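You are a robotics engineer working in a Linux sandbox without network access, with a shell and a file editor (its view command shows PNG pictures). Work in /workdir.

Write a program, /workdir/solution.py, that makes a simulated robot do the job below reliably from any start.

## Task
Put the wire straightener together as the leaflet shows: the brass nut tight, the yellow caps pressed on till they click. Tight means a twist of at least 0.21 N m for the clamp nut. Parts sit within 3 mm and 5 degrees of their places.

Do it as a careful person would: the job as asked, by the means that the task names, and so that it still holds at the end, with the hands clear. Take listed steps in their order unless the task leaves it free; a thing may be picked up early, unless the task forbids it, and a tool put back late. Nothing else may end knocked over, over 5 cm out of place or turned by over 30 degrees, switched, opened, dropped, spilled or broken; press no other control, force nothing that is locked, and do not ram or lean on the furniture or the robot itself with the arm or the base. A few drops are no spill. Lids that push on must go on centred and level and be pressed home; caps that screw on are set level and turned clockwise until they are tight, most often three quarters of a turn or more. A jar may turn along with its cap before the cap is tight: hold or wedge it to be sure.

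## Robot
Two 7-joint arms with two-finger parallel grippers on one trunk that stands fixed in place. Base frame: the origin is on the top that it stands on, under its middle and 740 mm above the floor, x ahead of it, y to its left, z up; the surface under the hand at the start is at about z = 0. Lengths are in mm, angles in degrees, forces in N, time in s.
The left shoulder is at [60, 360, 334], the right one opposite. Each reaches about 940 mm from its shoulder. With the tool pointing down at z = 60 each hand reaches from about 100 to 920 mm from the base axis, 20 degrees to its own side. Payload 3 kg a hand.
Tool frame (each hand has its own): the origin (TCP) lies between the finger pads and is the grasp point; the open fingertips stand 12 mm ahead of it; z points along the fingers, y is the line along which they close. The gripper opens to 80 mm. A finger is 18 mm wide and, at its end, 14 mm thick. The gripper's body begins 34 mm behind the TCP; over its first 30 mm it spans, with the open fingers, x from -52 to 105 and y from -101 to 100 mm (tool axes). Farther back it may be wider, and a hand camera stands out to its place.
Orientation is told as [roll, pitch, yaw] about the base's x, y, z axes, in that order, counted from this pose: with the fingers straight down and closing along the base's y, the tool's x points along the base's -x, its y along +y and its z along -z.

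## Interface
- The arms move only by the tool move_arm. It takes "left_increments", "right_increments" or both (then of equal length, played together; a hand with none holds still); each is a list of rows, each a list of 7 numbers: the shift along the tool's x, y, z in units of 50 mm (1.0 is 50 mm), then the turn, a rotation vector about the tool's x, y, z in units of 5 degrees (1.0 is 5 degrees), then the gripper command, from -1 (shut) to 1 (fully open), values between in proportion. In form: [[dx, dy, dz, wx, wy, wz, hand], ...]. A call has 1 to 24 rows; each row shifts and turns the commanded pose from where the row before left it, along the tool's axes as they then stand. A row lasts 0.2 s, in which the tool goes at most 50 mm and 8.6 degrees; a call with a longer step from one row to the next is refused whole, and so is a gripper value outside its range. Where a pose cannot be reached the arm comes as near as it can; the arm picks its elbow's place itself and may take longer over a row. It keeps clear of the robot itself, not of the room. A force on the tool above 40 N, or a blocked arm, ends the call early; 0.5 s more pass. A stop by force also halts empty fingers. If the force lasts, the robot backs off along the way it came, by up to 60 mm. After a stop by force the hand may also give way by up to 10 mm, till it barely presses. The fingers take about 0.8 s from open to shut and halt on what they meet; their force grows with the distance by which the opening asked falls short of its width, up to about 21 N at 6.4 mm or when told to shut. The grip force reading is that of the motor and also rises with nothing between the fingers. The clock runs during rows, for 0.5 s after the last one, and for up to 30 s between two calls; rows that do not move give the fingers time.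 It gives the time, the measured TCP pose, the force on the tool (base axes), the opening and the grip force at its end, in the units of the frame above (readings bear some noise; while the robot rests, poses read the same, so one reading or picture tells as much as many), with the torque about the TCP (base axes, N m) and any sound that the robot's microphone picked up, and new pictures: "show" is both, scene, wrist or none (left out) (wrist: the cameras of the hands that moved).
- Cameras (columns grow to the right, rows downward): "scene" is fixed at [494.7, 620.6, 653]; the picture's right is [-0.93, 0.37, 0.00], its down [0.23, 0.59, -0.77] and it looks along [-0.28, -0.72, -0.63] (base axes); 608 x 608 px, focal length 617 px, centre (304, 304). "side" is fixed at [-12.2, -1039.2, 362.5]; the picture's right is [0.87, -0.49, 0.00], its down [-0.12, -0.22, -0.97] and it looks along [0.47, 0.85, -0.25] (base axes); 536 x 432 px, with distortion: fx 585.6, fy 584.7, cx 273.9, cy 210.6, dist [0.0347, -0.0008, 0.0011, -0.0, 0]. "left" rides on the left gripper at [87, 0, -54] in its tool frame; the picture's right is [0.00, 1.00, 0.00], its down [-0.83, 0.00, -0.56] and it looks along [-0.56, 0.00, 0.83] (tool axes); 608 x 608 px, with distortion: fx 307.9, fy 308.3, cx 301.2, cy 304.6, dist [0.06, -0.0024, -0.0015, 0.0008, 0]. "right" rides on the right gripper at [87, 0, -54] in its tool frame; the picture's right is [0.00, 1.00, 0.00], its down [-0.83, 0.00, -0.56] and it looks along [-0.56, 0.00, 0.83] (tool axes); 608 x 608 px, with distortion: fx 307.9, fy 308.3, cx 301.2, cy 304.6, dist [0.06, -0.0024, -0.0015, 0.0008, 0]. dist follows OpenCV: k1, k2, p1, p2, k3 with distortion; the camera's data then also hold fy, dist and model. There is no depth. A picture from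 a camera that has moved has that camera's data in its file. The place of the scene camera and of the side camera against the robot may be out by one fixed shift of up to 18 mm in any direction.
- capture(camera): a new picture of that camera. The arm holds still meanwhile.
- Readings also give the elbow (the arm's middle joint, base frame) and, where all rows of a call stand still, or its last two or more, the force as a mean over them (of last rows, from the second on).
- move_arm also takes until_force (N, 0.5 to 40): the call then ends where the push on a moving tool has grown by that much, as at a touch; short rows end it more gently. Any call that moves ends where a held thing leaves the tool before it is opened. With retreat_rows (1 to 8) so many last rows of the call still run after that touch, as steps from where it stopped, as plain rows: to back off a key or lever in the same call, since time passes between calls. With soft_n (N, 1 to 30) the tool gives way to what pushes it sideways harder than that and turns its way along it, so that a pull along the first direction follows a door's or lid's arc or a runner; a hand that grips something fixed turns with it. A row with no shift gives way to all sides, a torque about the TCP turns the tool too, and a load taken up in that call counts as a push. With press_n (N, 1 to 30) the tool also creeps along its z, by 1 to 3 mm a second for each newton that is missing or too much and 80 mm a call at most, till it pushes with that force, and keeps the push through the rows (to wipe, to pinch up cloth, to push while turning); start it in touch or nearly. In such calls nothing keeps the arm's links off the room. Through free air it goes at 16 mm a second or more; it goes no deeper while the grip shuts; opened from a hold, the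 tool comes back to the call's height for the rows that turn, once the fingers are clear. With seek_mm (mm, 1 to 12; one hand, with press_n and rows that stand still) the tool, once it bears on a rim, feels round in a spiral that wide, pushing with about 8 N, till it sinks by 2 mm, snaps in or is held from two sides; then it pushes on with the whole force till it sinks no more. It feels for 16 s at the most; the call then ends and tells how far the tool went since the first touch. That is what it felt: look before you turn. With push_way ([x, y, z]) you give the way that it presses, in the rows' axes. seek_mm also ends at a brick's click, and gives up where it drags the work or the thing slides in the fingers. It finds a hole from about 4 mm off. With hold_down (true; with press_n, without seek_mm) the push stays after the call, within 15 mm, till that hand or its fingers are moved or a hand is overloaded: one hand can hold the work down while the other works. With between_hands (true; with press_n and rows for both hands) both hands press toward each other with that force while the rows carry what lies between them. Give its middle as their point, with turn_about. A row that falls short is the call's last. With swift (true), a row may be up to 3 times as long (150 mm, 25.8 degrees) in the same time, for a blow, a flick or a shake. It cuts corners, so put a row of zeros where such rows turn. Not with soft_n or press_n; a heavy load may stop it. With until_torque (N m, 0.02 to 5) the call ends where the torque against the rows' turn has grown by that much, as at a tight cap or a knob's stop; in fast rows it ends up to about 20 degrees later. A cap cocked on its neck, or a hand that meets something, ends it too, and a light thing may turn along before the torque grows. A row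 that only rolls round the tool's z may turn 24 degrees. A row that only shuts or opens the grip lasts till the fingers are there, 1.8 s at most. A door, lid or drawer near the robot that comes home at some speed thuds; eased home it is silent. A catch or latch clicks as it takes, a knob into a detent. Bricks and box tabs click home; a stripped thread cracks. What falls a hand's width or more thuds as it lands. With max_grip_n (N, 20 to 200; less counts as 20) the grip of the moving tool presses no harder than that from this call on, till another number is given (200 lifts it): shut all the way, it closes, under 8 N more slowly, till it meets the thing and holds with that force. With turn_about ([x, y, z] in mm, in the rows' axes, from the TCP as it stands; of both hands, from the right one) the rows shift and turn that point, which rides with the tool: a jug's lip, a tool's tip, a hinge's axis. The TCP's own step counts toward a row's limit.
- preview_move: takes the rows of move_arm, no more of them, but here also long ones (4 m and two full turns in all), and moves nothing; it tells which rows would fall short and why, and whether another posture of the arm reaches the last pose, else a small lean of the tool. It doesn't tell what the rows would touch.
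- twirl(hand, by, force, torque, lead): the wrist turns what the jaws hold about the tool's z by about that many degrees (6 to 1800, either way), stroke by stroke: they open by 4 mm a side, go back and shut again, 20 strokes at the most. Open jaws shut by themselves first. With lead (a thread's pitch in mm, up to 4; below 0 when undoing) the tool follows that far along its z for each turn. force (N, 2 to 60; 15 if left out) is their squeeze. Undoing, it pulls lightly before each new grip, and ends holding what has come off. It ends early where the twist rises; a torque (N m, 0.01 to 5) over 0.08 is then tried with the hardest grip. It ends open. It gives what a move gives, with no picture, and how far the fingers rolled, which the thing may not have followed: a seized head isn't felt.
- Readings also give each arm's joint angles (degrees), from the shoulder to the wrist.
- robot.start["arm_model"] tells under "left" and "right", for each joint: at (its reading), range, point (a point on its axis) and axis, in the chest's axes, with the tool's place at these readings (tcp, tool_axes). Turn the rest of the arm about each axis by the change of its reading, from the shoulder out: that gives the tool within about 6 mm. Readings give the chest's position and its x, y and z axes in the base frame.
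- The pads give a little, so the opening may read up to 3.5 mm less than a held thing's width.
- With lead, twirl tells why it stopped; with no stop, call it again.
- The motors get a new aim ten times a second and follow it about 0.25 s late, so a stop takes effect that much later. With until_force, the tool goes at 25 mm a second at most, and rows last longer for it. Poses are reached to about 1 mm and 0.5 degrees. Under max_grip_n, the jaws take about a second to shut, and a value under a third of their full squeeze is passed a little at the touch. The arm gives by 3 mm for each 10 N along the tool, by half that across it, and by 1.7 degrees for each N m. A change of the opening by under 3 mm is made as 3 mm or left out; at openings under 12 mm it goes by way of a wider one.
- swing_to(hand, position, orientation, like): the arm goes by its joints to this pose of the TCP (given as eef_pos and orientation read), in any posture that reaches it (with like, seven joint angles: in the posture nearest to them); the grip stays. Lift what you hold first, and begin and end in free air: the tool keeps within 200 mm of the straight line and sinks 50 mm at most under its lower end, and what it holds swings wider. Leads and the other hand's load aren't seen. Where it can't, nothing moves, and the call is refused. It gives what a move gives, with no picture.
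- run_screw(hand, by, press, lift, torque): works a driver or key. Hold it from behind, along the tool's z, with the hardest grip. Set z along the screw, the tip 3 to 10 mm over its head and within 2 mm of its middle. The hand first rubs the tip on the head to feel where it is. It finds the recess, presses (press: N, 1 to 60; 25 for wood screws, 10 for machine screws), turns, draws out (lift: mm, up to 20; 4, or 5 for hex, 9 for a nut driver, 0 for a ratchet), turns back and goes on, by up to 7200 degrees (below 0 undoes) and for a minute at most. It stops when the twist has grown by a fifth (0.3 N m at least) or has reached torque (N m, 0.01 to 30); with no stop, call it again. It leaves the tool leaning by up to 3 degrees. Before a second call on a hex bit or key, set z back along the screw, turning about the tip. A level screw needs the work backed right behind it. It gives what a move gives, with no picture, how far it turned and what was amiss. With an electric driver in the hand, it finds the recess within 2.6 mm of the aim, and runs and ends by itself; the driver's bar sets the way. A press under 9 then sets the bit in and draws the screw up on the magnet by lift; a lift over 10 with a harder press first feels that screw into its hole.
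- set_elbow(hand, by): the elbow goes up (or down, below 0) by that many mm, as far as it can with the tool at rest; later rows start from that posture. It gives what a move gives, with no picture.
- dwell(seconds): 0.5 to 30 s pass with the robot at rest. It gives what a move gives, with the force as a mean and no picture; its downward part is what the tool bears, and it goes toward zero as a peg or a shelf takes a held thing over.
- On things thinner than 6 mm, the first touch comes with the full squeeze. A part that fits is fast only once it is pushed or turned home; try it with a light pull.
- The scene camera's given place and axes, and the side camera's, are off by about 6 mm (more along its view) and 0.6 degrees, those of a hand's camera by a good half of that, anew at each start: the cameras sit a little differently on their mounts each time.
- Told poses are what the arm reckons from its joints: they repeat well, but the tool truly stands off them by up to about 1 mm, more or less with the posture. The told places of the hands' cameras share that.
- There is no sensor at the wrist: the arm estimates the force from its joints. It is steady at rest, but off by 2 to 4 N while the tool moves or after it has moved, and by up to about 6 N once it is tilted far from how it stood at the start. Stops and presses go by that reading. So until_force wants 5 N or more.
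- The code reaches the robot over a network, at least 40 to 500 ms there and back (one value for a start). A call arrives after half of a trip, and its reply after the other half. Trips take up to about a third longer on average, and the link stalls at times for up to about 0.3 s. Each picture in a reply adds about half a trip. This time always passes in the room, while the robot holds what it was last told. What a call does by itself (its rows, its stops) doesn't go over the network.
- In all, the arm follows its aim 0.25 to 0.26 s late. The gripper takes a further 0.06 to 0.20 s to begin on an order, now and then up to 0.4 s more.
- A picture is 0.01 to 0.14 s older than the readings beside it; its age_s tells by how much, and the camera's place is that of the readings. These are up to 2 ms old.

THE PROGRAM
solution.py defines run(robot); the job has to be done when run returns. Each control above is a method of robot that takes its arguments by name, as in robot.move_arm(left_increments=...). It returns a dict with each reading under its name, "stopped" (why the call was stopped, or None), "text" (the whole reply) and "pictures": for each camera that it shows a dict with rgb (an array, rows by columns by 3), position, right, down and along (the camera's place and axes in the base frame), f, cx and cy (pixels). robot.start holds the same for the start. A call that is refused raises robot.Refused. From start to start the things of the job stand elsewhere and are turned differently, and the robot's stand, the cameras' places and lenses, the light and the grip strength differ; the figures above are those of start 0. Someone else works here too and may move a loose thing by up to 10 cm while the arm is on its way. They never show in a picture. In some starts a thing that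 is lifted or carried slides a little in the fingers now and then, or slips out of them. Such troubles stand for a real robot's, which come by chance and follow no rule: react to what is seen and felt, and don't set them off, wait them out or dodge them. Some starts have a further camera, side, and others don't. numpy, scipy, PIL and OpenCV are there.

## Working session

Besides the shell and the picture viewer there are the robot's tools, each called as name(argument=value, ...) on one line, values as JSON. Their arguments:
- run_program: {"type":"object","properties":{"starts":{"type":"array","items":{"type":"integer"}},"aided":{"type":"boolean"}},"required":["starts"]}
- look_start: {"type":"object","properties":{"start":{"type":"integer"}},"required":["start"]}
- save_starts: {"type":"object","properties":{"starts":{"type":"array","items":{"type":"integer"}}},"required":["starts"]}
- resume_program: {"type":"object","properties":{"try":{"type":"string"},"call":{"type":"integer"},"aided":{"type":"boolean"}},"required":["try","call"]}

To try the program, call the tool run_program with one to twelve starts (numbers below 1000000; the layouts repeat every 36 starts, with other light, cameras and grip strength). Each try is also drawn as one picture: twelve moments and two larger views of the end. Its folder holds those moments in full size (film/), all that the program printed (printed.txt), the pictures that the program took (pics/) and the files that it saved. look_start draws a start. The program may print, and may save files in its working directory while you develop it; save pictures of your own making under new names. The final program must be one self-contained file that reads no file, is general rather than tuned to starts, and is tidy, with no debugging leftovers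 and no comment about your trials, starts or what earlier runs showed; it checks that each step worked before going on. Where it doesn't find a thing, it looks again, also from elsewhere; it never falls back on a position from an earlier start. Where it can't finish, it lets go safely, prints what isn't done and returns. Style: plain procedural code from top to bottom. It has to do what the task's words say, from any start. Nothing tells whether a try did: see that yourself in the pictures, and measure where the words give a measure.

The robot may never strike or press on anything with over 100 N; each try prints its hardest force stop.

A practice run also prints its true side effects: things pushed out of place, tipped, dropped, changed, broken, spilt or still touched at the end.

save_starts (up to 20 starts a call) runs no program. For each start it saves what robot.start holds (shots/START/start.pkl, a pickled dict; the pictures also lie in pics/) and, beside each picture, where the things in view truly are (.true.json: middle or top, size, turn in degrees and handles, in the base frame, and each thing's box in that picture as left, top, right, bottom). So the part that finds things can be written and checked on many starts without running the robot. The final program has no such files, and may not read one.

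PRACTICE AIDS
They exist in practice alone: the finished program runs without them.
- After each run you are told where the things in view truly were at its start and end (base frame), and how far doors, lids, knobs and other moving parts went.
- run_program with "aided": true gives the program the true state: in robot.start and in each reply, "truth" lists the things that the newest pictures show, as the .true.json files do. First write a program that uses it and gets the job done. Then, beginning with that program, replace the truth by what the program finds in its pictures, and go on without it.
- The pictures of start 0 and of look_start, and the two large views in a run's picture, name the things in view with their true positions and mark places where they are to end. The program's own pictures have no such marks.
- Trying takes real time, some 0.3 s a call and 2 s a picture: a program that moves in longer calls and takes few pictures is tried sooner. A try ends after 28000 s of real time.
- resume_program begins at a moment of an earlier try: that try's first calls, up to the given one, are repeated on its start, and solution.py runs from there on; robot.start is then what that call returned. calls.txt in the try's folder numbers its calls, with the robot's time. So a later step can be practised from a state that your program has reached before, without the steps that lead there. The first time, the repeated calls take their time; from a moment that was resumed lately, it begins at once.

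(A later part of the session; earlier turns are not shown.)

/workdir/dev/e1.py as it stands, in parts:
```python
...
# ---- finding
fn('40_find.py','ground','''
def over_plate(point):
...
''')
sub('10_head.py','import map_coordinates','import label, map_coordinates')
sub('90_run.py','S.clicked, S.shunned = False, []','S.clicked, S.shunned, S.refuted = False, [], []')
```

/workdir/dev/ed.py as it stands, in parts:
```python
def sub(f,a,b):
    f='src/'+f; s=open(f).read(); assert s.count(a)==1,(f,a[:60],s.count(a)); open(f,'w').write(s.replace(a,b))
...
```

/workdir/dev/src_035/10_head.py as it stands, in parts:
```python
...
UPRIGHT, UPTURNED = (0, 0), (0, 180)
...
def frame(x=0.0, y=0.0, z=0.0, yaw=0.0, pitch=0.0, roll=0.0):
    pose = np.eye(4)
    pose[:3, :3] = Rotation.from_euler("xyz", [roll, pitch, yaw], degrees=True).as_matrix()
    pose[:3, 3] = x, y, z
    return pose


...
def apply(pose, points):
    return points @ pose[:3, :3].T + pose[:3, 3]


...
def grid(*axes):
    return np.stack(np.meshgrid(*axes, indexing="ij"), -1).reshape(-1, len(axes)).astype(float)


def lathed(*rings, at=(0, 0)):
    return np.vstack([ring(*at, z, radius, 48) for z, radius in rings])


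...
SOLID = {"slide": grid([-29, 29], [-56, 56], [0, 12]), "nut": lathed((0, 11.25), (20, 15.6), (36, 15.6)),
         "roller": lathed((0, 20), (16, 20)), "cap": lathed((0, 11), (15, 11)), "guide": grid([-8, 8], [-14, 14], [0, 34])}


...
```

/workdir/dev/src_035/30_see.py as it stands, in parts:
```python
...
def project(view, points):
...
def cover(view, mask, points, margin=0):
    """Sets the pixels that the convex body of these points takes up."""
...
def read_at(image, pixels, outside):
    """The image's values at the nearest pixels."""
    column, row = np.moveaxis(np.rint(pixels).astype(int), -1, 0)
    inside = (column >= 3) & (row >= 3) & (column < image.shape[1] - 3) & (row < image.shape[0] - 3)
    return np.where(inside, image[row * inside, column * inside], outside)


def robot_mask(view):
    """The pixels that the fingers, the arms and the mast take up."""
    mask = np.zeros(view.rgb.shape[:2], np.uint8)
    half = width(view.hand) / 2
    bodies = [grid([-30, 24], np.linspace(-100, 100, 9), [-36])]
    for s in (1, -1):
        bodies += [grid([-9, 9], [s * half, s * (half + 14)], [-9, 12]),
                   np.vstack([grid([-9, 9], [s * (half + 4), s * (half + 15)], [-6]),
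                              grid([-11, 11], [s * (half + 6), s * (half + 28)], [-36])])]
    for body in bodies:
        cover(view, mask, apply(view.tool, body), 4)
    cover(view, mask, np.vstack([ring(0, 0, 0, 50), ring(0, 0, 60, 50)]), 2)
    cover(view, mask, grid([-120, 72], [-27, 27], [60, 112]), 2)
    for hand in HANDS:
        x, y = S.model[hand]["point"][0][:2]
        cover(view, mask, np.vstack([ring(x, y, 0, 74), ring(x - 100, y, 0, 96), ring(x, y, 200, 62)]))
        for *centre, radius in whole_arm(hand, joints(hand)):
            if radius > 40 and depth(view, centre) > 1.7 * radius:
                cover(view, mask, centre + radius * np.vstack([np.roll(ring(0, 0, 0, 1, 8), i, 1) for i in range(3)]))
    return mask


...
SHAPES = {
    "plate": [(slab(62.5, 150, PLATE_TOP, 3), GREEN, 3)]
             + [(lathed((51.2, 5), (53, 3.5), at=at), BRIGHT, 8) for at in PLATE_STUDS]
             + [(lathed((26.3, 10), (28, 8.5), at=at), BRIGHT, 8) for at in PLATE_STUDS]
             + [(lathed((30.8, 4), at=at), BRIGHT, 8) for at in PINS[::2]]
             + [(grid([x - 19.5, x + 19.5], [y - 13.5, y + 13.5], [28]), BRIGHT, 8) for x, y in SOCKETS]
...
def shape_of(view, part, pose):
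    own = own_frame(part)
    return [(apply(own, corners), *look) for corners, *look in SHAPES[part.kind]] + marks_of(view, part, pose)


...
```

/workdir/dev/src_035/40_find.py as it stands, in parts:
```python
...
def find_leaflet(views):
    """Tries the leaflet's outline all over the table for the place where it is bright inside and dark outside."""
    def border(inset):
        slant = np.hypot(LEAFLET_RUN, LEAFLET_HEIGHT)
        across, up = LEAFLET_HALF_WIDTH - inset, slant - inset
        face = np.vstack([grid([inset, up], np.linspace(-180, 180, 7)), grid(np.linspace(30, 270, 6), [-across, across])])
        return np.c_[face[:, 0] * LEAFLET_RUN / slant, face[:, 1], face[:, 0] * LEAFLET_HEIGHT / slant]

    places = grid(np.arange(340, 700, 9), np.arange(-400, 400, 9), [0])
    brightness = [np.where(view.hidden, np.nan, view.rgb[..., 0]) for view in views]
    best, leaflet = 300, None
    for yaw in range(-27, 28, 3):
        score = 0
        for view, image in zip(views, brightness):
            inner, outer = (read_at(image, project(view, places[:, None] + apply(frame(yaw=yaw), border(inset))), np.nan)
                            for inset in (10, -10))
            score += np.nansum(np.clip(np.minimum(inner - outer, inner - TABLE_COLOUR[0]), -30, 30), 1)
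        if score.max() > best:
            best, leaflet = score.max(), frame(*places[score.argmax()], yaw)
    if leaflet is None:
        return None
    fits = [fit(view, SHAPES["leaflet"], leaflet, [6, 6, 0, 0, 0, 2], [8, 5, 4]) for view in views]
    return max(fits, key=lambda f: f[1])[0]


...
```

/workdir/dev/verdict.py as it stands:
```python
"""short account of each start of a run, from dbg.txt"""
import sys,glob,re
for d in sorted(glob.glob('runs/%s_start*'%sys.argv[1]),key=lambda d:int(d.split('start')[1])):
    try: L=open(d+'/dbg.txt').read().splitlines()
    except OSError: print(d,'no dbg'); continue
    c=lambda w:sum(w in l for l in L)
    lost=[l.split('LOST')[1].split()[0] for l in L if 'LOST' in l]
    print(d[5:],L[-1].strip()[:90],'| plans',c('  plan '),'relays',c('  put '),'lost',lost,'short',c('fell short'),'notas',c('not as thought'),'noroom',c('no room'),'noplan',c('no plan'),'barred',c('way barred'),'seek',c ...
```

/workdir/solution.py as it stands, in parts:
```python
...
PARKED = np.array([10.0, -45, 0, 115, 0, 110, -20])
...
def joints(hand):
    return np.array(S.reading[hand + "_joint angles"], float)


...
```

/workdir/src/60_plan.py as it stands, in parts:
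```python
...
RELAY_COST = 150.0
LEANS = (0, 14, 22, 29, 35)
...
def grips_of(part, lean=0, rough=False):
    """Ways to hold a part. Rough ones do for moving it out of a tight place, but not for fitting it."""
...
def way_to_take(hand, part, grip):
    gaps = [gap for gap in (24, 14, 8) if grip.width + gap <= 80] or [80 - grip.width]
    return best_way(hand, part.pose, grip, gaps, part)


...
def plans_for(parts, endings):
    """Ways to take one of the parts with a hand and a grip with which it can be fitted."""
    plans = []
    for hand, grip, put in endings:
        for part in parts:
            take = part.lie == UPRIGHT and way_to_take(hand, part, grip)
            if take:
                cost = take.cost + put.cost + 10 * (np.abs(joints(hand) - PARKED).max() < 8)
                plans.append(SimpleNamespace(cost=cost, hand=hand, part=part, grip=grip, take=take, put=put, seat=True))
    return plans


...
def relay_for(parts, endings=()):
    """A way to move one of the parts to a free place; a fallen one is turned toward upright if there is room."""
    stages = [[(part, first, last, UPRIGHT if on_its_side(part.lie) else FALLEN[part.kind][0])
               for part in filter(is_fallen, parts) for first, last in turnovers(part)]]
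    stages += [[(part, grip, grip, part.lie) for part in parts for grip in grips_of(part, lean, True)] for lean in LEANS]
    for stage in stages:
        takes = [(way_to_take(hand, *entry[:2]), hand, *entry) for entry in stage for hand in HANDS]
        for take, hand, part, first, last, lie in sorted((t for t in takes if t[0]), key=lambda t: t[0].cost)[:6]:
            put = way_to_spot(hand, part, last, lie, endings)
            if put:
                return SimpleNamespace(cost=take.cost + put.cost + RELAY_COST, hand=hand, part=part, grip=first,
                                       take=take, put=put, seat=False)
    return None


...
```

```bash
cd /workdir && cat > /tmp/e2.py <<'EOF'
import sys; sys.path.insert(0,'dev')
from ed import sub, fn
sub('30_see.py','''    for body in bodies:
        cover(view, mask, apply(view.tool, body), 4)''','''    for corners in bodies:
        cover(view, mask, apply(view.tool, corners), 4)''')
sub('30_see.py','[(apply(own, corners), *look) for corners, *look in SHAPES[part.kind]]','[(apply(own, corners), *edge) for corners, *edge in SHAPES[part.kind]]')
sub('60_plan.py','''            take = part.lie == UPRIGHT and way_to_take(hand, part, grip)
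            if take:
                cost = take.cost + put.cost + 10 * (np.abs(joints(hand) - PARKED).max() < 8)
                plans.append(SimpleNamespace(cost=cost, hand=hand, part=part, grip=grip, take=take, put=put, seat=True))''','''            way = part.lie == UPRIGHT and way_to_take(hand, part, grip)
            if way:
                cost = way.cost + put.cost + 10 * (np.abs(joints(hand) - PARKED).max() < 8)
                plans.append(SimpleNamespace(cost=cost, hand=hand, part=part, grip=grip, take=way, put=put, seat=True))''')
sub('60_plan.py','''    stages += [[(part, grip, grip, part.lie) for part in parts for grip in grips_of(part, lean, True)] for lean in LEANS]
''','''    for lean in LEANS:
        stages.append([(part, grip, grip, part.lie) for part in parts for grip in grips_of(part, lean, True)])
''')
sub('60_plan.py','''        for take, hand, part, first, last, lie in sorted((t for t in takes if t[0]), key=lambda t: t[0].cost)[:6]:''','''        for way, hand, part, first, last, lie in sorted((t for t in takes if t[0]), key=lambda t: t[0].cost)[:6]:''')
sub('60_plan.py','''cost=take.cost + put.cost + RELAY_COST, hand=hand, part=part, grip=first,
                                       take=take, put=put, seat=False)''','''cost=way.cost + put.cost + RELAY_COST, hand=hand, part=part, grip=first,
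                                       take=way, put=put, seat=False)''')
sub('10_head.py','''         "roller": lathed((0, 20), (16, 20)), "cap": lathed((0, 11), (15, 11)), "guide": grid([-8, 8], [-14, 14], [0, 34])}''','''         "roller": lathed((0, 20), (16, 20)), "cap": lathed((0, 11), (15, 11)),
         "guide": grid([-8, 8], [-14, 14], [0, 34])}''')
sub('40_find.py','''        face = np.vstack([grid([inset, up], np.linspace(-180, 180, 7)), grid(np.linspace(30, 270, 6), [-across, across])])''','''        face = np.vstack([grid([inset, up], np.linspace(-180, 180, 7)),
                          grid(np.linspace(30, 270, 6), [-across, across])])''')
sub('40_find.py','''            inner, outer = (read_at(image, project(view, places[:, None] + apply(frame(yaw=yaw), border(inset))), np.nan)
                            for inset in (10, -10))''','''            borders = (places[:, None] + apply(frame(yaw=yaw), border(inset)) for inset in (10, -10))
            inner, outer = (read_at(image, project(view, points), np.nan) for points in borders)''')
EOF
python3 /tmp/e2.py && python3 dev/build.py && awk 'length>120{print FILENAME": "FNR": "length}' solution.py; python3 dev/build.py dbg; cat dev/wrap.py; cp -r src dev/src_046
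```

```text
import pickle as _pk, time as _tm, traceback as _tb
_run = run
_LOG = []
class _Spy:
    def __init__(s, r): s.r = r; s.start = r.start; s.Refused = r.Refused
    def __getattr__(s, name):
        def f(**kw):
            try: out = getattr(s.r, name)(**kw)
            except s.r.Refused as e:
                _LOG.append((name, kw, 'REFUSED ' + str(e))); print('   refused', name, str(e)[:100]); raise
            rec = dict(out); rec['pictures'] = {c: {k: v for k, v in p.items() if k != 'rgb'} | {'png': cv2.imencode('.png', p['rgb'])[1]} for c, p in out['pictures'].items()}
            _LOG.append((name, kw, rec)); return out
        return f
import builtins as _bi
_TXT = []
def print(*a):
    n = sum(1 for l in _LOG if l[0] not in ('note', 'start') and not isinstance(l[2], str))
    _TXT.append('%4d %5.0f ' % (n, S.reading['clock']) + ' '.join(map(str, a))); _note('print', _TXT[-1])
def _note(*a): _LOG.append(('note', a, None))
def _mark(label):
    n = sum(1 for l in _LOG if l[0] not in ('note', 'start') and not isinstance(l[2], str))
    _note('state', label, n, _pk.dumps({k: ({**v, 'pictures': {}} if k == 'reading' else v) for k, v in vars(S).items() if k != 'robot'}))
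def _restore(robot):
    import base64, zlib
    vars(S).update(_pk.loads(zlib.decompress(base64.b64decode(_STATE)))); S.robot = robot
def run(robot):
    np.set_printoptions(suppress=True, linewidth=200); t = _tm.time(); c = _tm.process_time()
    _LOG.append(('start', {}, {k: v for k, v in robot.start.items() if k != 'pictures'}))
    try: _run(_Spy(robot))
    finally:
        _pk.dump(_LOG, open('log.pkl', 'wb')); open('dbg.txt', 'w').write('\n'.join(_TXT) + '\n'); _bi.print(_TXT[-1] if _TXT else '', 'real %.0f s, cpu %.0f s' % (_tm.time() - t, _tm.process_time() - c))
```

run_program(starts=[60,57,53,72,71,73,74,75,76,77,78,79])

```text
start 60: the program ran to its end; ended at 921 s after 613 calls; force stops 2, the hardest at 40 N; side effects: none; picture: runs/046_start60/film.png
truly, at the start (base frame, mm): roller slide middle [475.0, -381.0, 19.0], turned -118.0 degrees; grooved roller middle [199.0, -33.0, 8.0], turned -11.0 degrees; grooved roller middle [554.0, 234.0, 8.0], turned -104.0 degrees; grooved roller middle [421.0, 155.0, 8.0], turned -157.0 degrees; grooved roller middle [401.0, 298.0, 8.0], turned 144.0 degrees; grooved roller middle [287.0, 207.0, 8.0], turned 131.0 degrees; wire guide middle [243.0, 345.0, 17.0], turned -148.0 degrees; wire guide middle [444.0, -122.0, 17.0], turned 43.0 degrees; clamp nut middle [263.0, -444.0, 18.0], turned 39.0 degrees; stud cap middle [355.0, -402.0, 8.0], turned 94.0 degrees; stud cap middle [391.0, -320.0, 8.0], turned 93.0 degrees; stud cap middle [215.0, -237.0, 8.0], turned 66.0 degrees; stud cap middle [474.0, -60.0, 8.0], turned 137.0 degrees; stud cap middle [368.0, -252.0, 8.0], turned 129.0 degrees; leaflet middle [630.0, -38.0, 133.0], turned -88.0 degrees; leaflet middle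 [921.0, -50.0, 133.0], turned 90.0 degrees
truly, at the end (base frame, mm): roller slide middle [344.0, -50.0, 35.0], turned -90.0 degrees; grooved roller middle [291.0, -50.0, 36.0], turned 5.0 degrees; grooved roller middle [327.0, -18.0, 36.0], turned -171.0 degrees; grooved roller middle [291.0, -114.0, 36.0], turned 114.0 degrees; grooved roller middle [291.0, 14.0, 36.0], turned -156.0 degrees; grooved roller middle [327.0, -82.0, 36.0], turned 57.0 degrees; wire guide middle [309.0, 68.0, 33.0], turned -89.0 degrees; wire guide middle [309.0, -168.0, 33.0], turned 90.0 degrees; clamp nut middle [360.0, -50.0, 46.0], turned 89.0 degrees; stud cap middle [327.0, -18.0, 52.0], turned -161.0 degrees; stud cap middle [291.0, -50.0, 52.0], turned 92.0 degrees; stud cap middle [327.0, -82.0, 52.0], turned 81.0 degrees; stud cap middle [291.0, 14.0, 52.0], turned 109.0 degrees; stud cap middle [291.0, -114.0, 52.0], turned 129.0 degrees
 613   921 The wire straightener is assembled. real 810 s, cpu 47 s

start 57: the program ran to its end; ended at 847 s after 471 calls; force stops 0; side effects: none; picture: runs/046_start57/film.png
truly, at the start (base frame, mm): roller slide middle [452.0, -309.0, 19.0], turned -172.0 degrees; grooved roller middle [459.0, 323.0, 8.0], turned -86.0 degrees; grooved roller middle [255.0, 402.0, 8.0], turned 68.0 degrees; grooved roller middle [462.0, 242.0, 8.0], turned -180.0 degrees; grooved roller middle [422.0, 78.0, 8.0], turned 85.0 degrees; grooved roller middle [264.0, 580.0, 8.0], turned -13.0 degrees; wire guide middle [197.0, 187.0, 17.0], turned 49.0 degrees; wire guide middle [410.0, 546.0, 17.0], turned 47.0 degrees; clamp nut middle [481.0, 29.0, 18.0], turned 16.0 degrees; stud cap middle [294.0, -144.0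, 8.0], turned 69.0 degrees; stud cap middle [377.0, -187.0, 8.0], turned -14.0 degrees; stud cap middle [478.0, 111.0, 8.0], turned 56.0 degrees; stud cap middle [427.0, 185.0, 8.0], turned -58.0 degrees; stud cap middle [215.0, 133.0, 8.0], turned -31.0 degrees; leaflet middle [630.0, 85.0, 133.0], turned -87.0 degrees
truly, at the end (base frame, mm): roller slide middle [344.0, 150.0, 35.0], turned -90.0 degrees; grooved roller middle [291.0, 150.0, 36.0], turned -101.0 degrees; grooved roller middle [328.0, 117.0, 36.0], turned 8.0 degrees; grooved roller middle [291.0, 86.0, 36.0], turned -150.0 degrees; grooved roller middle [291.0, 214.0, 36.0], turned -155.0 degrees; grooved roller middle [327.0, 182.0, 36.0], turned -59.0 degrees; wire guide middle [309.0, 268.0, 33.0], turned -90.0 degrees; wire guide middle [309.0, 32.0, 33.0], turned -91.0 degrees; clamp nut middle [360.0, 150.0, 46.0], turned 50.0 degrees; stud cap middle [327.0, 182.0, 52.0], turned 98.0 degrees; stud cap middle [327.0, 118.0, 52.0], turned 17.0 degrees; stud cap middle [291.0, 86.0, 52.0], turned 86.0 degrees; stud cap middle [291.0, 150.0, 52.0], turned 2.0 degrees; stud cap middle [291.0, 214.0, 52.0], turned 60.0 degrees
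 470   847 The wire straightener is assembled. real 739 s, cpu 34 s

start 53: the program ran to its end; ended at 1256 s after 641 calls; force stops 0; side effects: none; picture: runs/046_start53/film.png
truly, at the start (base frame, mm): roller slide middle [434.0, -66.0, 19.0], turned -83.0 degrees; grooved roller middle [190.0, 17.0, 8.0], turned 158.0 degrees; grooved roller middle [442.0, 93.0, 8.0], turned -128.0 degrees; grooved roller middle [247.0, 254.0, 8.0], turned 99.0 degrees; grooved roller middle [382.0, 259.0, 8.0], turned 82.0 degrees; grooved roller middle [526.0, 411.0, 8.0], turned -80.0 degrees; wire guide middle [381.0, 372.0, 17.0], turned -36.0 degrees; wire guide middle [469.0, 310.0, 17.0], turned -35.0 degrees; clamp nut middle [114.0, -248.0, 18.0], turned -13.0 degrees; stud cap middle [285.0, -428.0, 8.0], turned -37.0 degrees; stud cap middle [246.0, -64.0, 8.0], turned -7.0 degrees; stud cap middle [212.0, -179.0, 8.0], turned 156.0 degrees; stud cap middle [326.0, -183.0, 8.0], turned -100.0 degrees; stud cap middle [450.0, -161.0, 8.0], turned 115.0 degrees; leaflet middle [642.0, 2.0, 133.0], turned -89.0 degrees
truly, at the end (base frame, mm): roller slide middle [344.0, 49.0, 35.0], turned -90.0 degrees; grooved roller middle [327.0, 18.0, 36.0], turned 101.0 degrees; grooved roller middle [291.0, -14.0, 36.0], turned 143.0 degrees; grooved roller middle [327.0, 81.0, 36.0], turned 9.0 degrees; grooved roller middle [291.0, 50.0, 36.0], turned -158.0 degrees; grooved roller middle [291.0, 114.0, 36.0], turned -159.0 degrees; wire guide middle [309.0, 168.0, 33.0], turned -90.0 degrees; wire guide middle [309.0, -68.0, 33.0], turned -90.0 degrees; clamp nut middle [360.0, 50.0, 46.0], turned -132.0 degrees; stud cap middle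 [327.0, 81.0, 52.0], turned 54.0 degrees; stud cap middle [327.0, 17.0, 52.0], turned -98.0 degrees; stud cap middle [291.0, 50.0, 52.0], turned 171.0 degrees; stud cap middle [291.0, 114.0, 52.0], turned -84.0 degrees; stud cap middle [291.0, -14.0, 52.0], turned 142.0 degrees
 641  1256 The wire straightener is assembled. real 1017 s, cpu 57 s

start 72: the program ran to its end; ended at 890 s after 501 calls; force stops 1, the hardest at 40 N; side effects: none; picture: runs/046_start72/film.png
truly, at the start (base frame, mm): roller slide middle [430.0, -232.0, 19.0], turned 74.0 degrees; grooved roller middle [537.0, 161.0, 8.0], turned 81.0 degrees; grooved roller middle [331.0, 87.0, 8.0], turned 162.0 degrees; grooved roller middle [193.0, 83.0, 8.0], turned 0.0 degrees; grooved roller middle [422.0, -111.0, 8.0], turned -137.0 degrees; grooved roller middle [100.0, 224.0, 8.0], turned 165.0 degrees; wire guide middle [473.0, 61.0, 17.0], turned 113.0 degrees; wire guide middle [416.0, 129.0, 17.0], turned -56.0 degrees; clamp nut middle [539.0, -542.0, 18.0], turned 120.0 degrees; stud cap middle [255.0, -291.0, 8.0], turned 123.0 degrees; stud cap middle [254.0, -469.0, 8.0], turned -88.0 degrees; stud cap middle [402.0, -352.0, 8.0], turned -22.0 degrees; stud cap middle [335.0, -403.0, 8.0], turned 162.0 degrees; stud cap middle [218.0, -191.0, 8.0], turned 41.0 degrees; leaflet middle [616.0, -140.0, 133.0], turned -91.0 degrees
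truly, at the end (base frame, mm): roller slide middle [344.0, -100.0, 35.0], turned -90.0 degrees; grooved roller middle [291.0, -164.0, 36.0], turned -9.0 degrees; grooved roller middle [291.0, -36.0, 36.0], turned 177.0 degrees; grooved roller middle [326.0, -132.0, 36.0], turned -75.0 degrees; grooved roller middle [291.0, -100.0, 36.0], turned -168.0 degrees; grooved roller middle [327.0, -68.0, 36.0], turned 134.0 degrees; wire guide middle [309.0, 18.0, 33.0], turned 90.0 degrees; wire guide middle [309.0, -218.0, 33.0], turned -90.0 degrees; clamp nut middle [360.0, -100.0, 46.0], turned -164.0 degrees; stud cap middle [291.0, -100.0, 52.0], turned -177.0 degrees; stud cap middle [327.0, -132.0, 52.0], turned -43.0 degrees; stud cap middle [291.0, -164.0, 52.0], turned -22.0 degrees; stud cap middle [327.0, -68.0, 52.0], turned -123.0 degrees; stud cap middle [291.0, -36.0, 52.0], turned -4.0 degrees
 501   890 The wire straightener is assembled. real 764 s, cpu 43 s

start 71: the program ran to its end; ended at 887 s after 495 calls; force stops 1, the hardest at 40 N; side effects: none; picture: runs/046_start71/film.png
truly, at the start (base frame, mm): roller slide middle [328.0, -285.0, 19.0], turned -153.0 degrees; grooved roller middle [302.0, 391.0, 8.0], turned 13.0 degrees; grooved roller middle [126.0, 116.0, 8.0], turned 155.0 degrees; grooved roller middle [478.0, 453.0, 8.0], turned 91.0 degrees; grooved roller middle [168.0, 37.0, 8.0], turned 32.0 degrees; grooved roller middle [396.0, 343.0, 8.0], turned 118.0 degrees; wire guide middle [430.0, 196.0, 17.0], turned -121.0 degrees; wire guide middle [463.0, -9.0, 17.0], turned -9.0 degrees; clamp nut middle [466.0, -180.0, 18.0], turned 96.0 degrees; stud cap middle [297.0, -150.0, 8.0], turned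 141.0 degrees; stud cap middle [209.0, -136.0, 8.0], turned -114.0 degrees; stud cap middle [108.0, -226.0, 8.0], turned 138.0 degrees; stud cap middle [78.0, -144.0, 8.0], turned 127.0 degrees; stud cap middle [389.0, -189.0, 8.0], turned 79.0 degrees; leaflet middle [617.0, 46.0, 133.0], turned -90.0 degrees; leaflet middle [921.0, 50.0, 133.0], turned 90.0 degrees
truly, at the end (base frame, mm): roller slide middle [344.0, 50.0, 35.0], turned -90.0 degrees; grooved roller middle [327.0, 18.0, 36.0], turned -62.0 degrees; grooved roller middle [327.0, 82.0, 36.0], turned 66.0 degrees; grooved roller middle [291.0, -14.0, 36.0], turned -44.0 degrees; grooved roller middle [291.0, 114.0, 36.0], turned 77.0 degrees; grooved roller middle [291.0, 50.0, 36.0], turned 134.0 degrees; wire guide middle [309.0, -69.0, 33.0], turned -90.0 degrees; wire guide middle [309.0, 167.0, 33.0], turned 90.0 degrees; clamp nut middle [360.0, 50.0, 46.0], turned 39.0 degrees; stud cap middle [291.0, 114.0, 52.0], turned 157.0 degrees; stud cap middle [291.0, 50.0, 52.0], turned -98.0 degrees; stud cap middle [327.0, 82.0, 52.0], turned 63.0 degrees; stud cap middle [327.0, 18.0, 52.0], turned 127.0 degrees; stud cap middle [291.0, -14.0, 52.0], turned 110.0 degrees
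 491   887 The wire straightener is assembled. real 771 s, cpu 47 s

start 73: the program ran to its end; ended at 1048 s after 611 calls; force stops 1, the hardest at 40 N; side effects: none; picture: runs/046_start73/film.png
truly, at the start (base frame, mm): roller slide middle [169.0, -156.0, 19.0], turned 131.0 degrees; grooved roller middle [302.0, 392.0, 8.0], turned -3.0 degrees; grooved roller middle [391.0, 434.0, 8.0], turned -64.0 degrees; grooved roller middle [384.0, 242.0, 8.0], turned 54.0 degrees; grooved roller middle [405.0, 39.0, 8.0], turned -94.0 degrees; grooved roller middle [57.0, 134.0, 8.0], turned 111.0 degrees; wire guide middle [229.0, 346.0, 17.0], turned 168.0 degrees; wire guide middle [211.0, 138.0, 17.0], turned 16.0 degrees; clamp nut middle [260.0, -407.0, 18.0], turned 98.0 degrees; stud cap middle [593.0, -196.0, 8.0], turned 66.0 degrees; stud cap middle [191.0, -21.0, 8.0], turned -164.0 degrees; stud cap middle [446.0, -246.0, 8.0], turned 101.0 degrees; stud cap middle [418.0, -90.0, 8.0], turned 7.0 degrees; stud cap middle [233.0, 60.0, 8.0], turned 158.0 degrees; leaflet middle [573.0, 134.0, 133.0], turned -89.0 degrees
truly, at the end (base frame, mm): roller slide middle [344.0, 50.0, 35.0], turned -90.0 degrees; grooved roller middle [291.0, 114.0, 36.0], turned 21.0 degrees; grooved roller middle [327.0, 18.0, 36.0], turned -79.0 degrees; grooved roller middle [291.0, -14.0, 36.0], turned 52.0 degrees; grooved roller middle [291.0, 50.0, 36.0], turned -79.0 degrees; grooved roller middle [327.0, 82.0, 36.0], turned 21.0 degrees; wire guide middle [309.0, 168.0, 33.0], turned -90.0 degrees; wire guide middle [309.0, -68.0, 33.0], turned -89.0 degrees; clamp nut middle [360.0, 50.0, 46.0], turned 149.0 degrees; stud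 cap middle [291.0, -14.0, 52.0], turned 111.0 degrees; stud cap middle [327.0, 82.0, 52.0], turned -134.0 degrees; stud cap middle [291.0, 114.0, 52.0], turned 146.0 degrees; stud cap middle [291.0, 50.0, 52.0], turned 52.0 degrees; stud cap middle [327.0, 18.0, 52.0], turned 38.0 degrees
 609  1048 The wire straightener is assembled. real 893 s, cpu 53 s

start 74: the program ran to its end; ended at 806 s after 525 calls; force stops 0; side effects: none; picture: runs/046_start74/film.png
truly, at the start (base frame, mm): roller slide middle [276.0, -403.0, 19.0], turned -33.0 degrees; grooved roller middle [301.0, 245.0, 8.0], turned -139.0 degrees; grooved roller middle [259.0, 448.0, 8.0], turned 167.0 degrees; grooved roller middle [457.0, 359.0, 8.0], turned -23.0 degrees; grooved roller middle [449.0, 221.0, 8.0], turned -158.0 degrees; grooved roller middle [213.0, 162.0, 8.0], turned -70.0 degrees; wire guide middle [419.0, 494.0, 17.0], turned 115.0 degrees; wire guide middle [265.0, 386.0, 17.0], turned 105.0 degrees; clamp nut middle [243.0, -151.0, 18.0], turned -87.0 degrees; stud cap middle [160.0, -247.0, 8.0], turned 150.0 degrees; stud cap middle [423.0, -97.0, 8.0], turned -64.0 degrees; stud cap middle [434.0, -179.0, 8.0], turned -74.0 degrees; stud cap middle [264.0, -279.0, 8.0], turned -8.0 degrees; stud cap middle [211.0, -25.0, 8.0], turned -141.0 degrees; leaflet middle [643.0, 128.0, 133.0], turned -90.0 degrees; leaflet middle [921.0, 50.0, 133.0], turned 90.0 degrees
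truly, at the end (base frame, mm): roller slide middle [344.0, 50.0, 35.0], turned -90.0 degrees; grooved roller middle [291.0, 114.0, 36.0], turned -94.0 degrees; grooved roller middle [327.0, 82.0, 36.0], turned 92.0 degrees; grooved roller middle [291.0, 50.0, 36.0], turned -38.0 degrees; grooved roller middle [291.0, -14.0, 36.0], turned 98.0 degrees; grooved roller middle [327.0, 18.0, 36.0], turned -84.0 degrees; wire guide middle [309.0, -68.0, 33.0], turned 90.0 degrees; wire guide middle [309.0, 168.0, 33.0], turned -90.0 degrees; clamp nut middle [360.0, 50.0, 46.0], turned -95.0 degrees; stud cap middle [327.0, 82.0, 52.0], turned -119.0 degrees; stud cap middle [291.0, 114.0, 52.0], turned -23.0 degrees; stud cap middle [291.0, -14.0, 52.0], turned -74.0 degrees; stud cap middle [291.0, 50.0, 52.0], turned 98.0 degrees; stud cap middle [327.0, 18.0, 52.0], turned -141.0 degrees
 525   806 The wire straightener is assembled. real 714 s, cpu 40 s

start 75: the program ran to its end; ended at 1184 s after 620 calls; force stops 1, the hardest at 40 N; side effects: none; picture: runs/046_start75/film.png
truly, at the start (base frame, mm): roller slide middle [164.0, -87.0, 19.0], turned 171.0 degrees; grooved roller middle [356.0, 41.0, 8.0], turned 49.0 degrees; grooved roller middle [185.0, 243.0, 8.0], turned -100.0 degrees; grooved roller middle [426.0, 281.0, 8.0], turned 121.0 degrees; grooved roller middle [374.0, 395.0, 8.0], turned 86.0 degrees; grooved roller middle [394.0, 152.0, 8.0], turned 41.0 degrees; wire guide middle [238.0, 318.0, 17.0], turned -66.0 degrees; wire guide middle [152.0, 106.0, 17.0], turned -118.0 degrees; clamp nut middle [328.0, -65.0, 18.0], turned -145.0 degrees; stud cap middle [131.0, -235.0, 8.0], turned -101.0 degrees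; stud cap middle [154.0, -4.0, 8.0], turned -168.0 degrees; stud cap middle [394.0, -298.0, 8.0], turned -104.0 degrees; stud cap middle [322.0, -303.0, 8.0], turned 71.0 degrees; stud cap middle [329.0, -236.0, 8.0], turned 118.0 degrees; leaflet middle [579.0, -27.0, 133.0], turned -85.0 degrees; leaflet middle [871.0, 100.0, 133.0], turned 90.0 degrees
truly, at the end (base frame, mm): roller slide middle [294.0, 100.0, 35.0], turned -90.0 degrees; grooved roller middle [241.0, 164.0, 36.0], turned 168.0 degrees; grooved roller middle [277.0, 69.0, 36.0], turned 126.0 degrees; grooved roller middle [241.0, 36.0, 36.0], turned 121.0 degrees; grooved roller middle [277.0, 132.0, 36.0], turned 11.0 degrees; grooved roller middle [241.0, 100.0, 36.0], turned 57.0 degrees; wire guide middle [259.0, 218.0, 33.0], turned -90.0 degrees; wire guide middle [259.0, -18.0, 33.0], turned -90.0 degrees; clamp nut middle [310.0, 100.0, 46.0], turned -171.0 degrees; stud cap middle [277.0, 132.0, 52.0], turned 92.0 degrees; stud cap middle [241.0, 100.0, 52.0], turned -137.0 degrees; stud cap middle [241.0, 36.0, 52.0], turned -104.0 degrees; stud cap middle [277.0, 68.0, 52.0], turned 57.0 degrees; stud cap middle [241.0, 164.0, 52.0], turned 167.0 degrees
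 620  1184 The wire straightener is assembled. real 972 s, cpu 52 s

start 76: the program ran to its end; ended at 999 s after 590 calls; force stops 0; side effects: none; picture: runs/046_start76/film.png
truly, at the start (base frame, mm): roller slide middle [298.0, -389.0, 19.0], turned -111.0 degrees; grooved roller middle [230.0, 86.0, 8.0], turned -128.0 degrees; grooved roller middle [424.0, 58.0, 8.0], turned -19.0 degrees; grooved roller middle [174.0, 245.0, 8.0], turned 139.0 degrees; grooved roller middle [370.0, 130.0, 8.0], turned 164.0 degrees; grooved roller middle [511.0, 188.0, 8.0], turned -68.0 degrees; wire guide middle [363.0, 40.0, 17.0], turned -130.0 degrees; wire guide middle [272.0, 218.0, 17.0], turned 144.0 degrees; clamp nut middle [482.0, -544.0, 18.0], turned -136.0 degrees; stud cap middle [172.0, -168.0, 8.0], turned -26.0 degrees; stud cap middle [466.0, -412.0, 8.0], turned -26.0 degrees; stud cap middle [171.0, -217.0, 8.0], turned 24.0 degrees; stud cap middle [404.0, -142.0, 8.0], turned 80.0 degrees; stud cap middle [443.0, -92.0, 8.0], turned 151.0 degrees; leaflet middle [612.0, -132.0, 133.0], turned -89.0 degrees
truly, at the end (base frame, mm): roller slide middle [344.0, -150.0, 35.0], turned -90.0 degrees; grooved roller middle [327.0, -182.0, 36.0], turned -67.0 degrees; grooved roller middle [291.0, -150.0, 36.0], turned -5.0 degrees; grooved roller middle [327.0, -118.0, 36.0], turned 3.0 degrees; grooved roller middle [291.0, -86.0, 36.0], turned 134.0 degrees; grooved roller middle [291.0, -214.0, 36.0], turned -173.0 degrees; wire guide middle [309.0, -268.0, 33.0], turned -90.0 degrees; wire guide middle [309.0, -32.0, 33.0], turned 90.0 degrees; clamp nut middle [360.0, -150.0, 46.0], turned -38.0 degrees; stud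 cap middle [291.0, -150.0, 52.0], turned 19.0 degrees; stud cap middle [327.0, -118.0, 52.0], turned -32.0 degrees; stud cap middle [327.0, -182.0, 52.0], turned 54.0 degrees; stud cap middle [291.0, -86.0, 52.0], turned 20.0 degrees; stud cap middle [291.0, -214.0, 52.0], turned 93.0 degrees
 590   999 The wire straightener is assembled. real 846 s, cpu 54 s

start 77: the program ran to its end; ended at 881 s after 537 calls; force stops 0; side effects: none; picture: runs/046_start77/film.png
truly, at the start (base frame, mm): roller slide middle [593.0, -212.0, 19.0], turned 122.0 degrees; grooved roller middle [117.0, 193.0, 8.0], turned 177.0 degrees; grooved roller middle [360.0, 397.0, 8.0], turned 165.0 degrees; grooved roller middle [342.0, 248.0, 8.0], turned 1.0 degrees; grooved roller middle [419.0, 122.0, 8.0], turned 62.0 degrees; grooved roller middle [416.0, 56.0, 8.0], turned -81.0 degrees; wire guide middle [197.0, 161.0, 17.0], turned 160.0 degrees; wire guide middle [286.0, 327.0, 17.0], turned 106.0 degrees; clamp nut middle [226.0, -58.0, 18.0], turned 149.0 degrees; stud cap middle [105.0, -177.0, 8.0], turned 144.0 degrees; stud cap middle [245.0, -308.0, 8.0], turned -148.0 degrees; stud cap middle [390.0, -425.0, 8.0], turned 166.0 degrees; stud cap middle [319.0, -207.0, 8.0], turned -154.0 degrees; stud cap middle [410.0, -33.0, 8.0], turned -27.0 degrees; leaflet middle [606.0, 92.0, 133.0], turned -79.0 degrees; leaflet middle [921.0, 50.0, 133.0], turned 90.0 degrees
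truly, at the end (base frame, mm): roller slide middle [344.0, 50.0, 35.0], turned -90.0 degrees; grooved roller middle [327.0, 82.0, 36.0], turned -93.0 degrees; grooved roller middle [327.0, 18.0, 36.0], turned 165.0 degrees; grooved roller middle [291.0, -14.0, 36.0], turned 1.0 degrees; grooved roller middle [291.0, 50.0, 36.0], turned 48.0 degrees; grooved roller middle [291.0, 114.0, 36.0], turned 23.0 degrees; wire guide middle [309.0, -68.0, 33.0], turned 90.0 degrees; wire guide middle [309.0, 168.0, 33.0], turned 90.0 degrees; clamp nut middle [360.0, 50.0, 46.0], turned 78.0 degrees; stud cap middle [327.0, 18.0, 52.0], turned 144.0 degrees; stud cap middle [291.0, 114.0, 52.0], turned -58.0 degrees; stud cap middle [327.0, 82.0, 52.0], turned -89.0 degrees; stud cap middle [291.0, 50.0, 52.0], turned -154.0 degrees; stud cap middle [291.0, -14.0, 52.0], turned 32.0 degrees
 536   881 The wire straightener is assembled. real 793 s, cpu 47 s

start 78: the program ran to its end; ended at 1228 s after 666 calls; force stops 1, the hardest at 40 N; side effects: none; picture: runs/046_start78/film.png
truly, at the start (base frame, mm): roller slide middle [262.0, -335.0, 19.0], turned 81.0 degrees; grooved roller middle [400.0, 289.0, 8.0], turned 30.0 degrees; grooved roller middle [204.0, 425.0, 8.0], turned 148.0 degrees; grooved roller middle [406.0, 371.0, 8.0], turned -101.0 degrees; grooved roller middle [332.0, 515.0, 8.0], turned -141.0 degrees; grooved roller middle [253.0, 509.0, 8.0], turned -51.0 degrees; wire guide middle [323.0, -66.0, 17.0], turned -98.0 degrees; wire guide middle [400.0, 78.0, 17.0], turned -98.0 degrees; clamp nut middle [333.0, -127.0, 18.0], turned 47.0 degrees; stud cap middle [155.0, 226.0, 8.0], turned -163.0 degrees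; stud cap middle [372.0, 21.0, 8.0], turned 6.0 degrees; stud cap middle [391.0, -47.0, 8.0], turned 50.0 degrees; stud cap middle [148.0, 138.0, 8.0], turned -130.0 degrees; stud cap middle [107.0, -5.0, 8.0], turned -129.0 degrees; leaflet middle [563.0, 48.0, 133.0], turned -86.0 degrees; leaflet middle [871.0, 100.0, 133.0], turned 90.0 degrees
truly, at the end (base frame, mm): roller slide middle [294.0, 100.0, 35.0], turned -90.0 degrees; grooved roller middle [241.0, 36.0, 36.0], turned -15.0 degrees; grooved roller middle [277.0, 133.0, 36.0], turned 117.0 degrees; grooved roller middle [241.0, 100.0, 36.0], turned -42.0 degrees; grooved roller middle [277.0, 68.0, 36.0], turned 129.0 degrees; grooved roller middle [241.0, 164.0, 36.0], turned -157.0 degrees; wire guide middle [259.0, 218.0, 33.0], turned -90.0 degrees; wire guide middle [259.0, -18.0, 33.0], turned -90.0 degrees; clamp nut middle [310.0, 100.0, 46.0], turned 18.0 degrees; stud cap middle [277.0, 69.0, 52.0], turned -134.0 degrees; stud cap middle [241.0, 100.0, 52.0], turned 81.0 degrees; stud cap middle [241.0, 36.0, 52.0], turned 67.0 degrees; stud cap middle [241.0, 164.0, 52.0], turned -85.0 degrees; stud cap middle [277.0, 133.0, 52.0], turned 22.0 degrees
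 666  1228 Not done: the guide could not be fitted; 1 parts are not in place. real 996 s, cpu 73 s

start 79: the program ran to its end; ended at 821 s after 523 calls; force stops 0; side effects: none; picture: runs/046_start79/film.png
truly, at the start (base frame, mm): roller slide middle [239.0, -258.0, 19.0], turned -64.0 degrees; grooved roller middle [477.0, 212.0, 8.0], turned 100.0 degrees; grooved roller middle [202.0, 303.0, 8.0], turned 45.0 degrees; grooved roller middle [305.0, 414.0, 8.0], turned -157.0 degrees; grooved roller middle [356.0, 270.0, 8.0], turned 31.0 degrees; grooved roller middle [422.0, 396.0, 8.0], turned 94.0 degrees; wire guide middle [274.0, 350.0, 17.0], turned 168.0 degrees; wire guide middle [476.0, 304.0, 17.0], turned 26.0 degrees; clamp nut middle [455.0, -120.0, 18.0], turned -123.0 degrees; stud cap middle [199.0, 0.0, 8.0], turned -34.0 degrees; stud cap middle [469.0, -250.0, 8.0], turned -122.0 degrees; stud cap middle [396.0, -194.0, 8.0], turned 30.0 degrees; stud cap middle [226.0, 46.0, 8.0], turned -76.0 degrees; stud cap middle [346.0, -302.0, 8.0], turned -74.0 degrees; leaflet middle [624.0, 64.0, 133.0], turned -92.0 degrees; leaflet middle [921.0, 50.0, 133.0], turned 90.0 degrees
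truly, at the end (base frame, mm): roller slide middle [344.0, 50.0, 35.0], turned -90.0 degrees; grooved roller middle [291.0, -14.0, 36.0], turned -5.0 degrees; grooved roller middle [327.0, 82.0, 36.0], turned -8.0 degrees; grooved roller middle [327.0, 18.0, 36.0], turned -171.0 degrees; grooved roller middle [291.0, 50.0, 36.0], turned -14.0 degrees; grooved roller middle [291.0, 114.0, 36.0], turned 34.0 degrees; wire guide middle [309.0, 168.0, 33.0], turned 90.0 degrees; wire guide middle [309.0, -68.0, 33.0], turned -90.0 degrees; clamp nut middle [360.0, 50.0, 46.0], turned -166.0 degrees; stud cap middle [291.0, 114.0, 52.0], turned -20.0 degrees; stud cap middle [291.0, -14.0, 52.0], turned -77.0 degrees; stud cap middle [327.0, 18.0, 52.0], turned 59.0 degrees; stud cap middle [291.0, 50.0, 52.0], turned -31.0 degrees; stud cap middle [327.0, 82.0, 52.0], turned -59.0 degrees
 522   821 The wire straightener is assembled. real 714 s, cpu 40 s
```

```bash
cd /workdir && python3 dev/verdict.py 046 2>&1 | tail -15; tail -60 runs/046_start78/dbg.txt | cut -c1-170
```

```text
046_start53 641  1256 The wire straightener is assembled. | plans 18 relays 2 lost ['roller'] short 0 notas 1 noroom 0 noplan 0 barred 0 seek 5 pushed 1
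046_start57 470   847 The wire straightener is assembled. | plans 14 relays 0 lost [] short 0 notas 0 noroom 0 noplan 0 barred 0 seek 2 pushed 0
046_start60 613   921 The wire straightener is assembled. | plans 18 relays 2 lost ['roller', 'guide'] short 0 notas 0 noroom 0 noplan 0 barred 0 seek 1 pushed 0
046_start71 491   887 The wire straightener is assembled. | plans 18 relays 1 lost [] short 0 notas 1 noroom 0 noplan 0 barred 2 seek 2 pushed 0
046_start72 501   890 The wire straightener is assembled. | plans 16 relays 1 lost [] short 0 notas 0 noroom 0 noplan 0 barred 1 seek 2 pushed 0
046_start73 609  1048 The wire straightener is assembled. | plans 21 relays 1 lost ['roller', 'guide'] short 3 notas 1 noroom 0 noplan 0 barred 0 seek 1 pushed 1
046_start74 525   806 The wire straightener is assembled. | plans 16 relays 1 lost [] short 0 notas 1 noroom 0 noplan 0 barred 0 seek 0 pushed 1
046_start75 620  1184 The wire straightener is assembled. | plans 19 relays 3 lost [] short 0 notas 1 noroom 1 noplan 0 barred 0 seek 0 pushed 5
046_start76 590   999 The wire straightener is assembled. | plans 14 relays 0 lost [] short 0 notas 0 noroom 0 noplan 0 barred 0 seek 1 pushed 1
046_start77 536   881 The wire straightener is assembled. | plans 16 relays 2 lost [] short 0 notas 0 noroom 0 noplan 0 barred 0 seek 3 pushed 0
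046_start78 666  1228 Not done: the guide could not be fitted; 1 parts are not in place. | plans 18 relays 3 lost ['guide'] short 0 notas 1 noroom 0 noplan 2 barred 0 seek 2 pushed 1
046_start79 522   821 The wire straightener is assembled. | plans 17 relays 1 lost ['guide'] short 0 notas 1 noroom 0 noplan 0 barred 0 seek 0 pushed 0
 478   913     found cap (0, 0) [381. -99.   0.] 0 0.95
 478   913   plan cap (0, 0) right 28 [381. -99.   0.] lean 0 w 22 46 z 16 
 481   918     relocate cap (0, 0) 1.0 [-0.3  0.1 -0.   0. ]
 483   921     relocate cap (0, 0) 1.0 [0.  0.1 0.2 0. ]
 485   926     grip 21.1 28.7
 490   932     in hand 0.98 [-0.  -0.3 -0.5  0.   0.   0. ] 21.1
 490   932     plate 0.55 [-0.  -0.2 -0.5  0.1 -0.   0.1]
 492   934     plate 0.53 [-0.  -0.3 -0.6  0.1  0.  -0. ]
 495   940     rest [-0.   0.4 -1.7] [-0.4, -2.6, 7.5]
 496   942       !  ['heard: snap']
 496   942     pressed [-4.4, -11.3, 30.2]
 500   946     plate 0.51 [-0.7 -0.2 -0.3  0.2 -0.   0.1]
 500   946     seen cap 1.0 [-0.4 -0.   0.7]
 500   946   plan cap (0, 0) left 194 [107.  -6.   0.] lean 14 w 22 46 z 16 [377. -95.]
 509   964     relocate cap (0, 0) 1.0 [ 0.6  0.9 -0.   0. ]
 511   968     relocate cap (0, 0) 1.0 [ 0.4 -0.6  0.1  0. ]
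 513   972     grip 21.1 29.0
 520   982     in hand 0.94 [ 0.   0.2 -0.3  0.   0.   0. ] 21.1
 522   988       ! stopped in row 6 (left hand): the force on the tool changed by as much as was asked; the commanded pose now li []
 522   988     put -0.1 0.3
 525   992     looked round 0 {}
 533  1002     looked round 2 {}
 533  1002     found cap (0, 0) [ 380. -101.    0.] 0 0.93
 533  1002   plan cap (0, 0) right 36 [ 380. -101.    0.] lean 0 w 22 46 z 16 
 542  1019     relocate cap (0, 0) 0.98 [-0.3 -1.1 -0.1  0. ]
 544  1022     relocate cap (0, 0) 1.0 [0.4 0.2 0.2 0. ]
 546  1026     grip 21.1 29.0
 550  1032     in hand 0.88 [-0.  -0.3 -0.3  0.   0.   0. ] 21.1
 550  1032     plate 0.48 [-0.5  0.5 -0.8  0.   0.   0.1]
 552  1035     plate 0.46 [-0.2  0.2 -0.6  0.1  0.  -0.1]
 555  1040     rest [ 0.9 -0.6 -2. ] [1.9, -3.8, 8.1]
 556  1042       !  ['heard: snap']
 556  1042     pressed [-2.8, -15.6, 29.0]
 560  1047     plate 0.46 [-0.2  0.1 -0.7  0.1 -0.   0.2]
 560  1047     seen cap 1.0 [0.5 0.2 0.3]
 560  1047   plan guide (0, 0) right 24 [400.  79.   0.] lean 0 w 16 40 z 30 
 567  1058     relocate guide (0, 0) 0.86 [-1.3  0.1  0.  -0.6]
 569  1061     relocate guide (0, 0) 0.86 [-0.6 -0.1 -0.4 -1.5]
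 571  1066     grip 15.5 29.4
 575  1070     in hand 0.99 [-0.  -0.1  0.1  0.   0.   0. ] 15.5
 575  1070     plate 0.49 [-0.5 -0.7 -0.1  0.2 -0.2  0.1]
 577  1073     plate 0.42 [-1.2 -0.7 -0.1  0.1 -0.   0.4]
 580  1079     rest [-0.1  0.8  0.3] [-0.8, -1.5, 8.2]
 584  1083     plate 0.45 [-0.5 -0.7 -0.4  0.1 -0.2  0.2]
 584  1083     seen guide 0.48 [ 0.6  0.  -0.6]
 584  1083   plan guide (0, 0) right 37 [323. -66.   0.] lean 0 w 28 52 z 30 
 590  1092     relocate guide (0, 0) 0.91 [-0.4 -0.1 -0.2  0.8]
 592  1096     relocate guide (0, 0) 0.92 [-0.1  0.  -0.3 -0.6]
 594  1101     grip 27.4 29.4
 598  1106     in hand 1.0 [-0.  -0.3  0.3  0.   0.  -0. ] 27.4
 598  1106     plate 0.48 [ 0.2 -0.1 -0.6 -0.2  0.1  0.3]
 599  1109       ! stopped in row 4 (right hand): the held thing left the tool; the commanded pose is now the measured one []
 601  1112   LOST guide [259. 218. 108.] 0.0
 633  1157     looked round 6 {'guide': 1}
 633  1157     suspect guide [263. 131.  17.] 2.4
 663  1201     looked round 6 {'guide': 1}
 663  1201     stray guide [256. 123.  17.] 64 [ 9. 90.] 0.26
 663  1201   no plan
 663  1201   no plan
 666  1228 Not done: the guide could not be fitted; 1 parts are not in place.
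```

```bash
cd /workdir && for s in 60 72 71 73 75 78; do echo == $s; grep -n -B3 -A2 "! .*[a-z] \[" runs/046_start$s/dbg.txt | grep -i -B3 -A2 "40 N\|above\|overload" | cut -c1-190 | head -16; done
```

```text
== 60
166- 492   765     plate 0.44 [-0.6 -0.1  0.2  0.   0.1 -0.1]
167- 494   767     plate 0.36 [-0.2 -0.1  0.1  0.   0.  -0.1]
168- 497   771     rest [ 0.5  0.  -1.2] [0.1, -3.5, 7.7]
169: 498   772       ! stopped in row 3 (right hand): the force on the tool passed its limit at 40 N (the readings are from after the ['heard: snap']
170- 498   772     pressed [-0.1, -1.2, 1.5]
171- 501   774     plate 0.38 [-0.4 -0.3 -0.   0.   0.1 -0.1]
== 72
== 71
65- 227   471     in hand 0.83 [-0.  -0.4  0.2  0.  -0.   0. ] 39.1
66- 227   471     plate 0.63 [ 1.4 -0.2  1.5 -0.2 -0.   0.6]
67- 229   473     plate 0.64 [ 1.4  0.1  1.2 -0.1 -0.2  0.5]
68: 231   476       ! stopped in row 4 (right hand): the force on the tool passed its limit at 40 N (the readings are from after the []
69- 232   478     rest [ -0.2   0.4 -14.2] [-1.7, -2.1, 2.5]
70: 233   485       ! stopped in row 8 (right hand): it sank and bears again, or is held from two sides; the commanded pose is now t []
== 73
124- 388   721     plate 0.64 [-0.2 -0.1  0.5  0.1 -0.2  0.1]
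125- 390   723     plate 0.63 [-0.1 -0.4  0.5  0.1 -0.2  0. ]
126- 393   728     rest [ 0.1  0.1 -1.2] [-0.3, -2.1, 6.4]
127: 394   729       ! stopped in row 3 (right hand): the force on the tool passed its limit at 40 N (the readings are from after the ['heard: snap']
128- 394   729     pressed [-0.8, 0.2, -0.6]
129- 397   732     plate 0.57 [ 0.2 -0.3  0.3  0.1 -0.1  0. ]
== 75
== 78
116- 392   776     plate 0.66 [ 0.1 -0.4 -0.4  0.1 -0.  -0.1]
117- 394   780     plate 0.61 [ 0.1 -0.5 -0.2  0.1 -0.1 -0. ]
118- 397   785     rest [ 0.2 -0.1 -1.4] [-4.0, -3.9, 7.5]
119: 398   787       ! stopped in row 5 (right hand): the force on the tool passed its limit at 40 N (the readings are from after the []
120- 398   787     pressed [-0.2, 0.0, 2.0]
121- 401   789     plate 0.54 [ 0.4 -0.3  0.2  0.2 -0.1  0. ]
```

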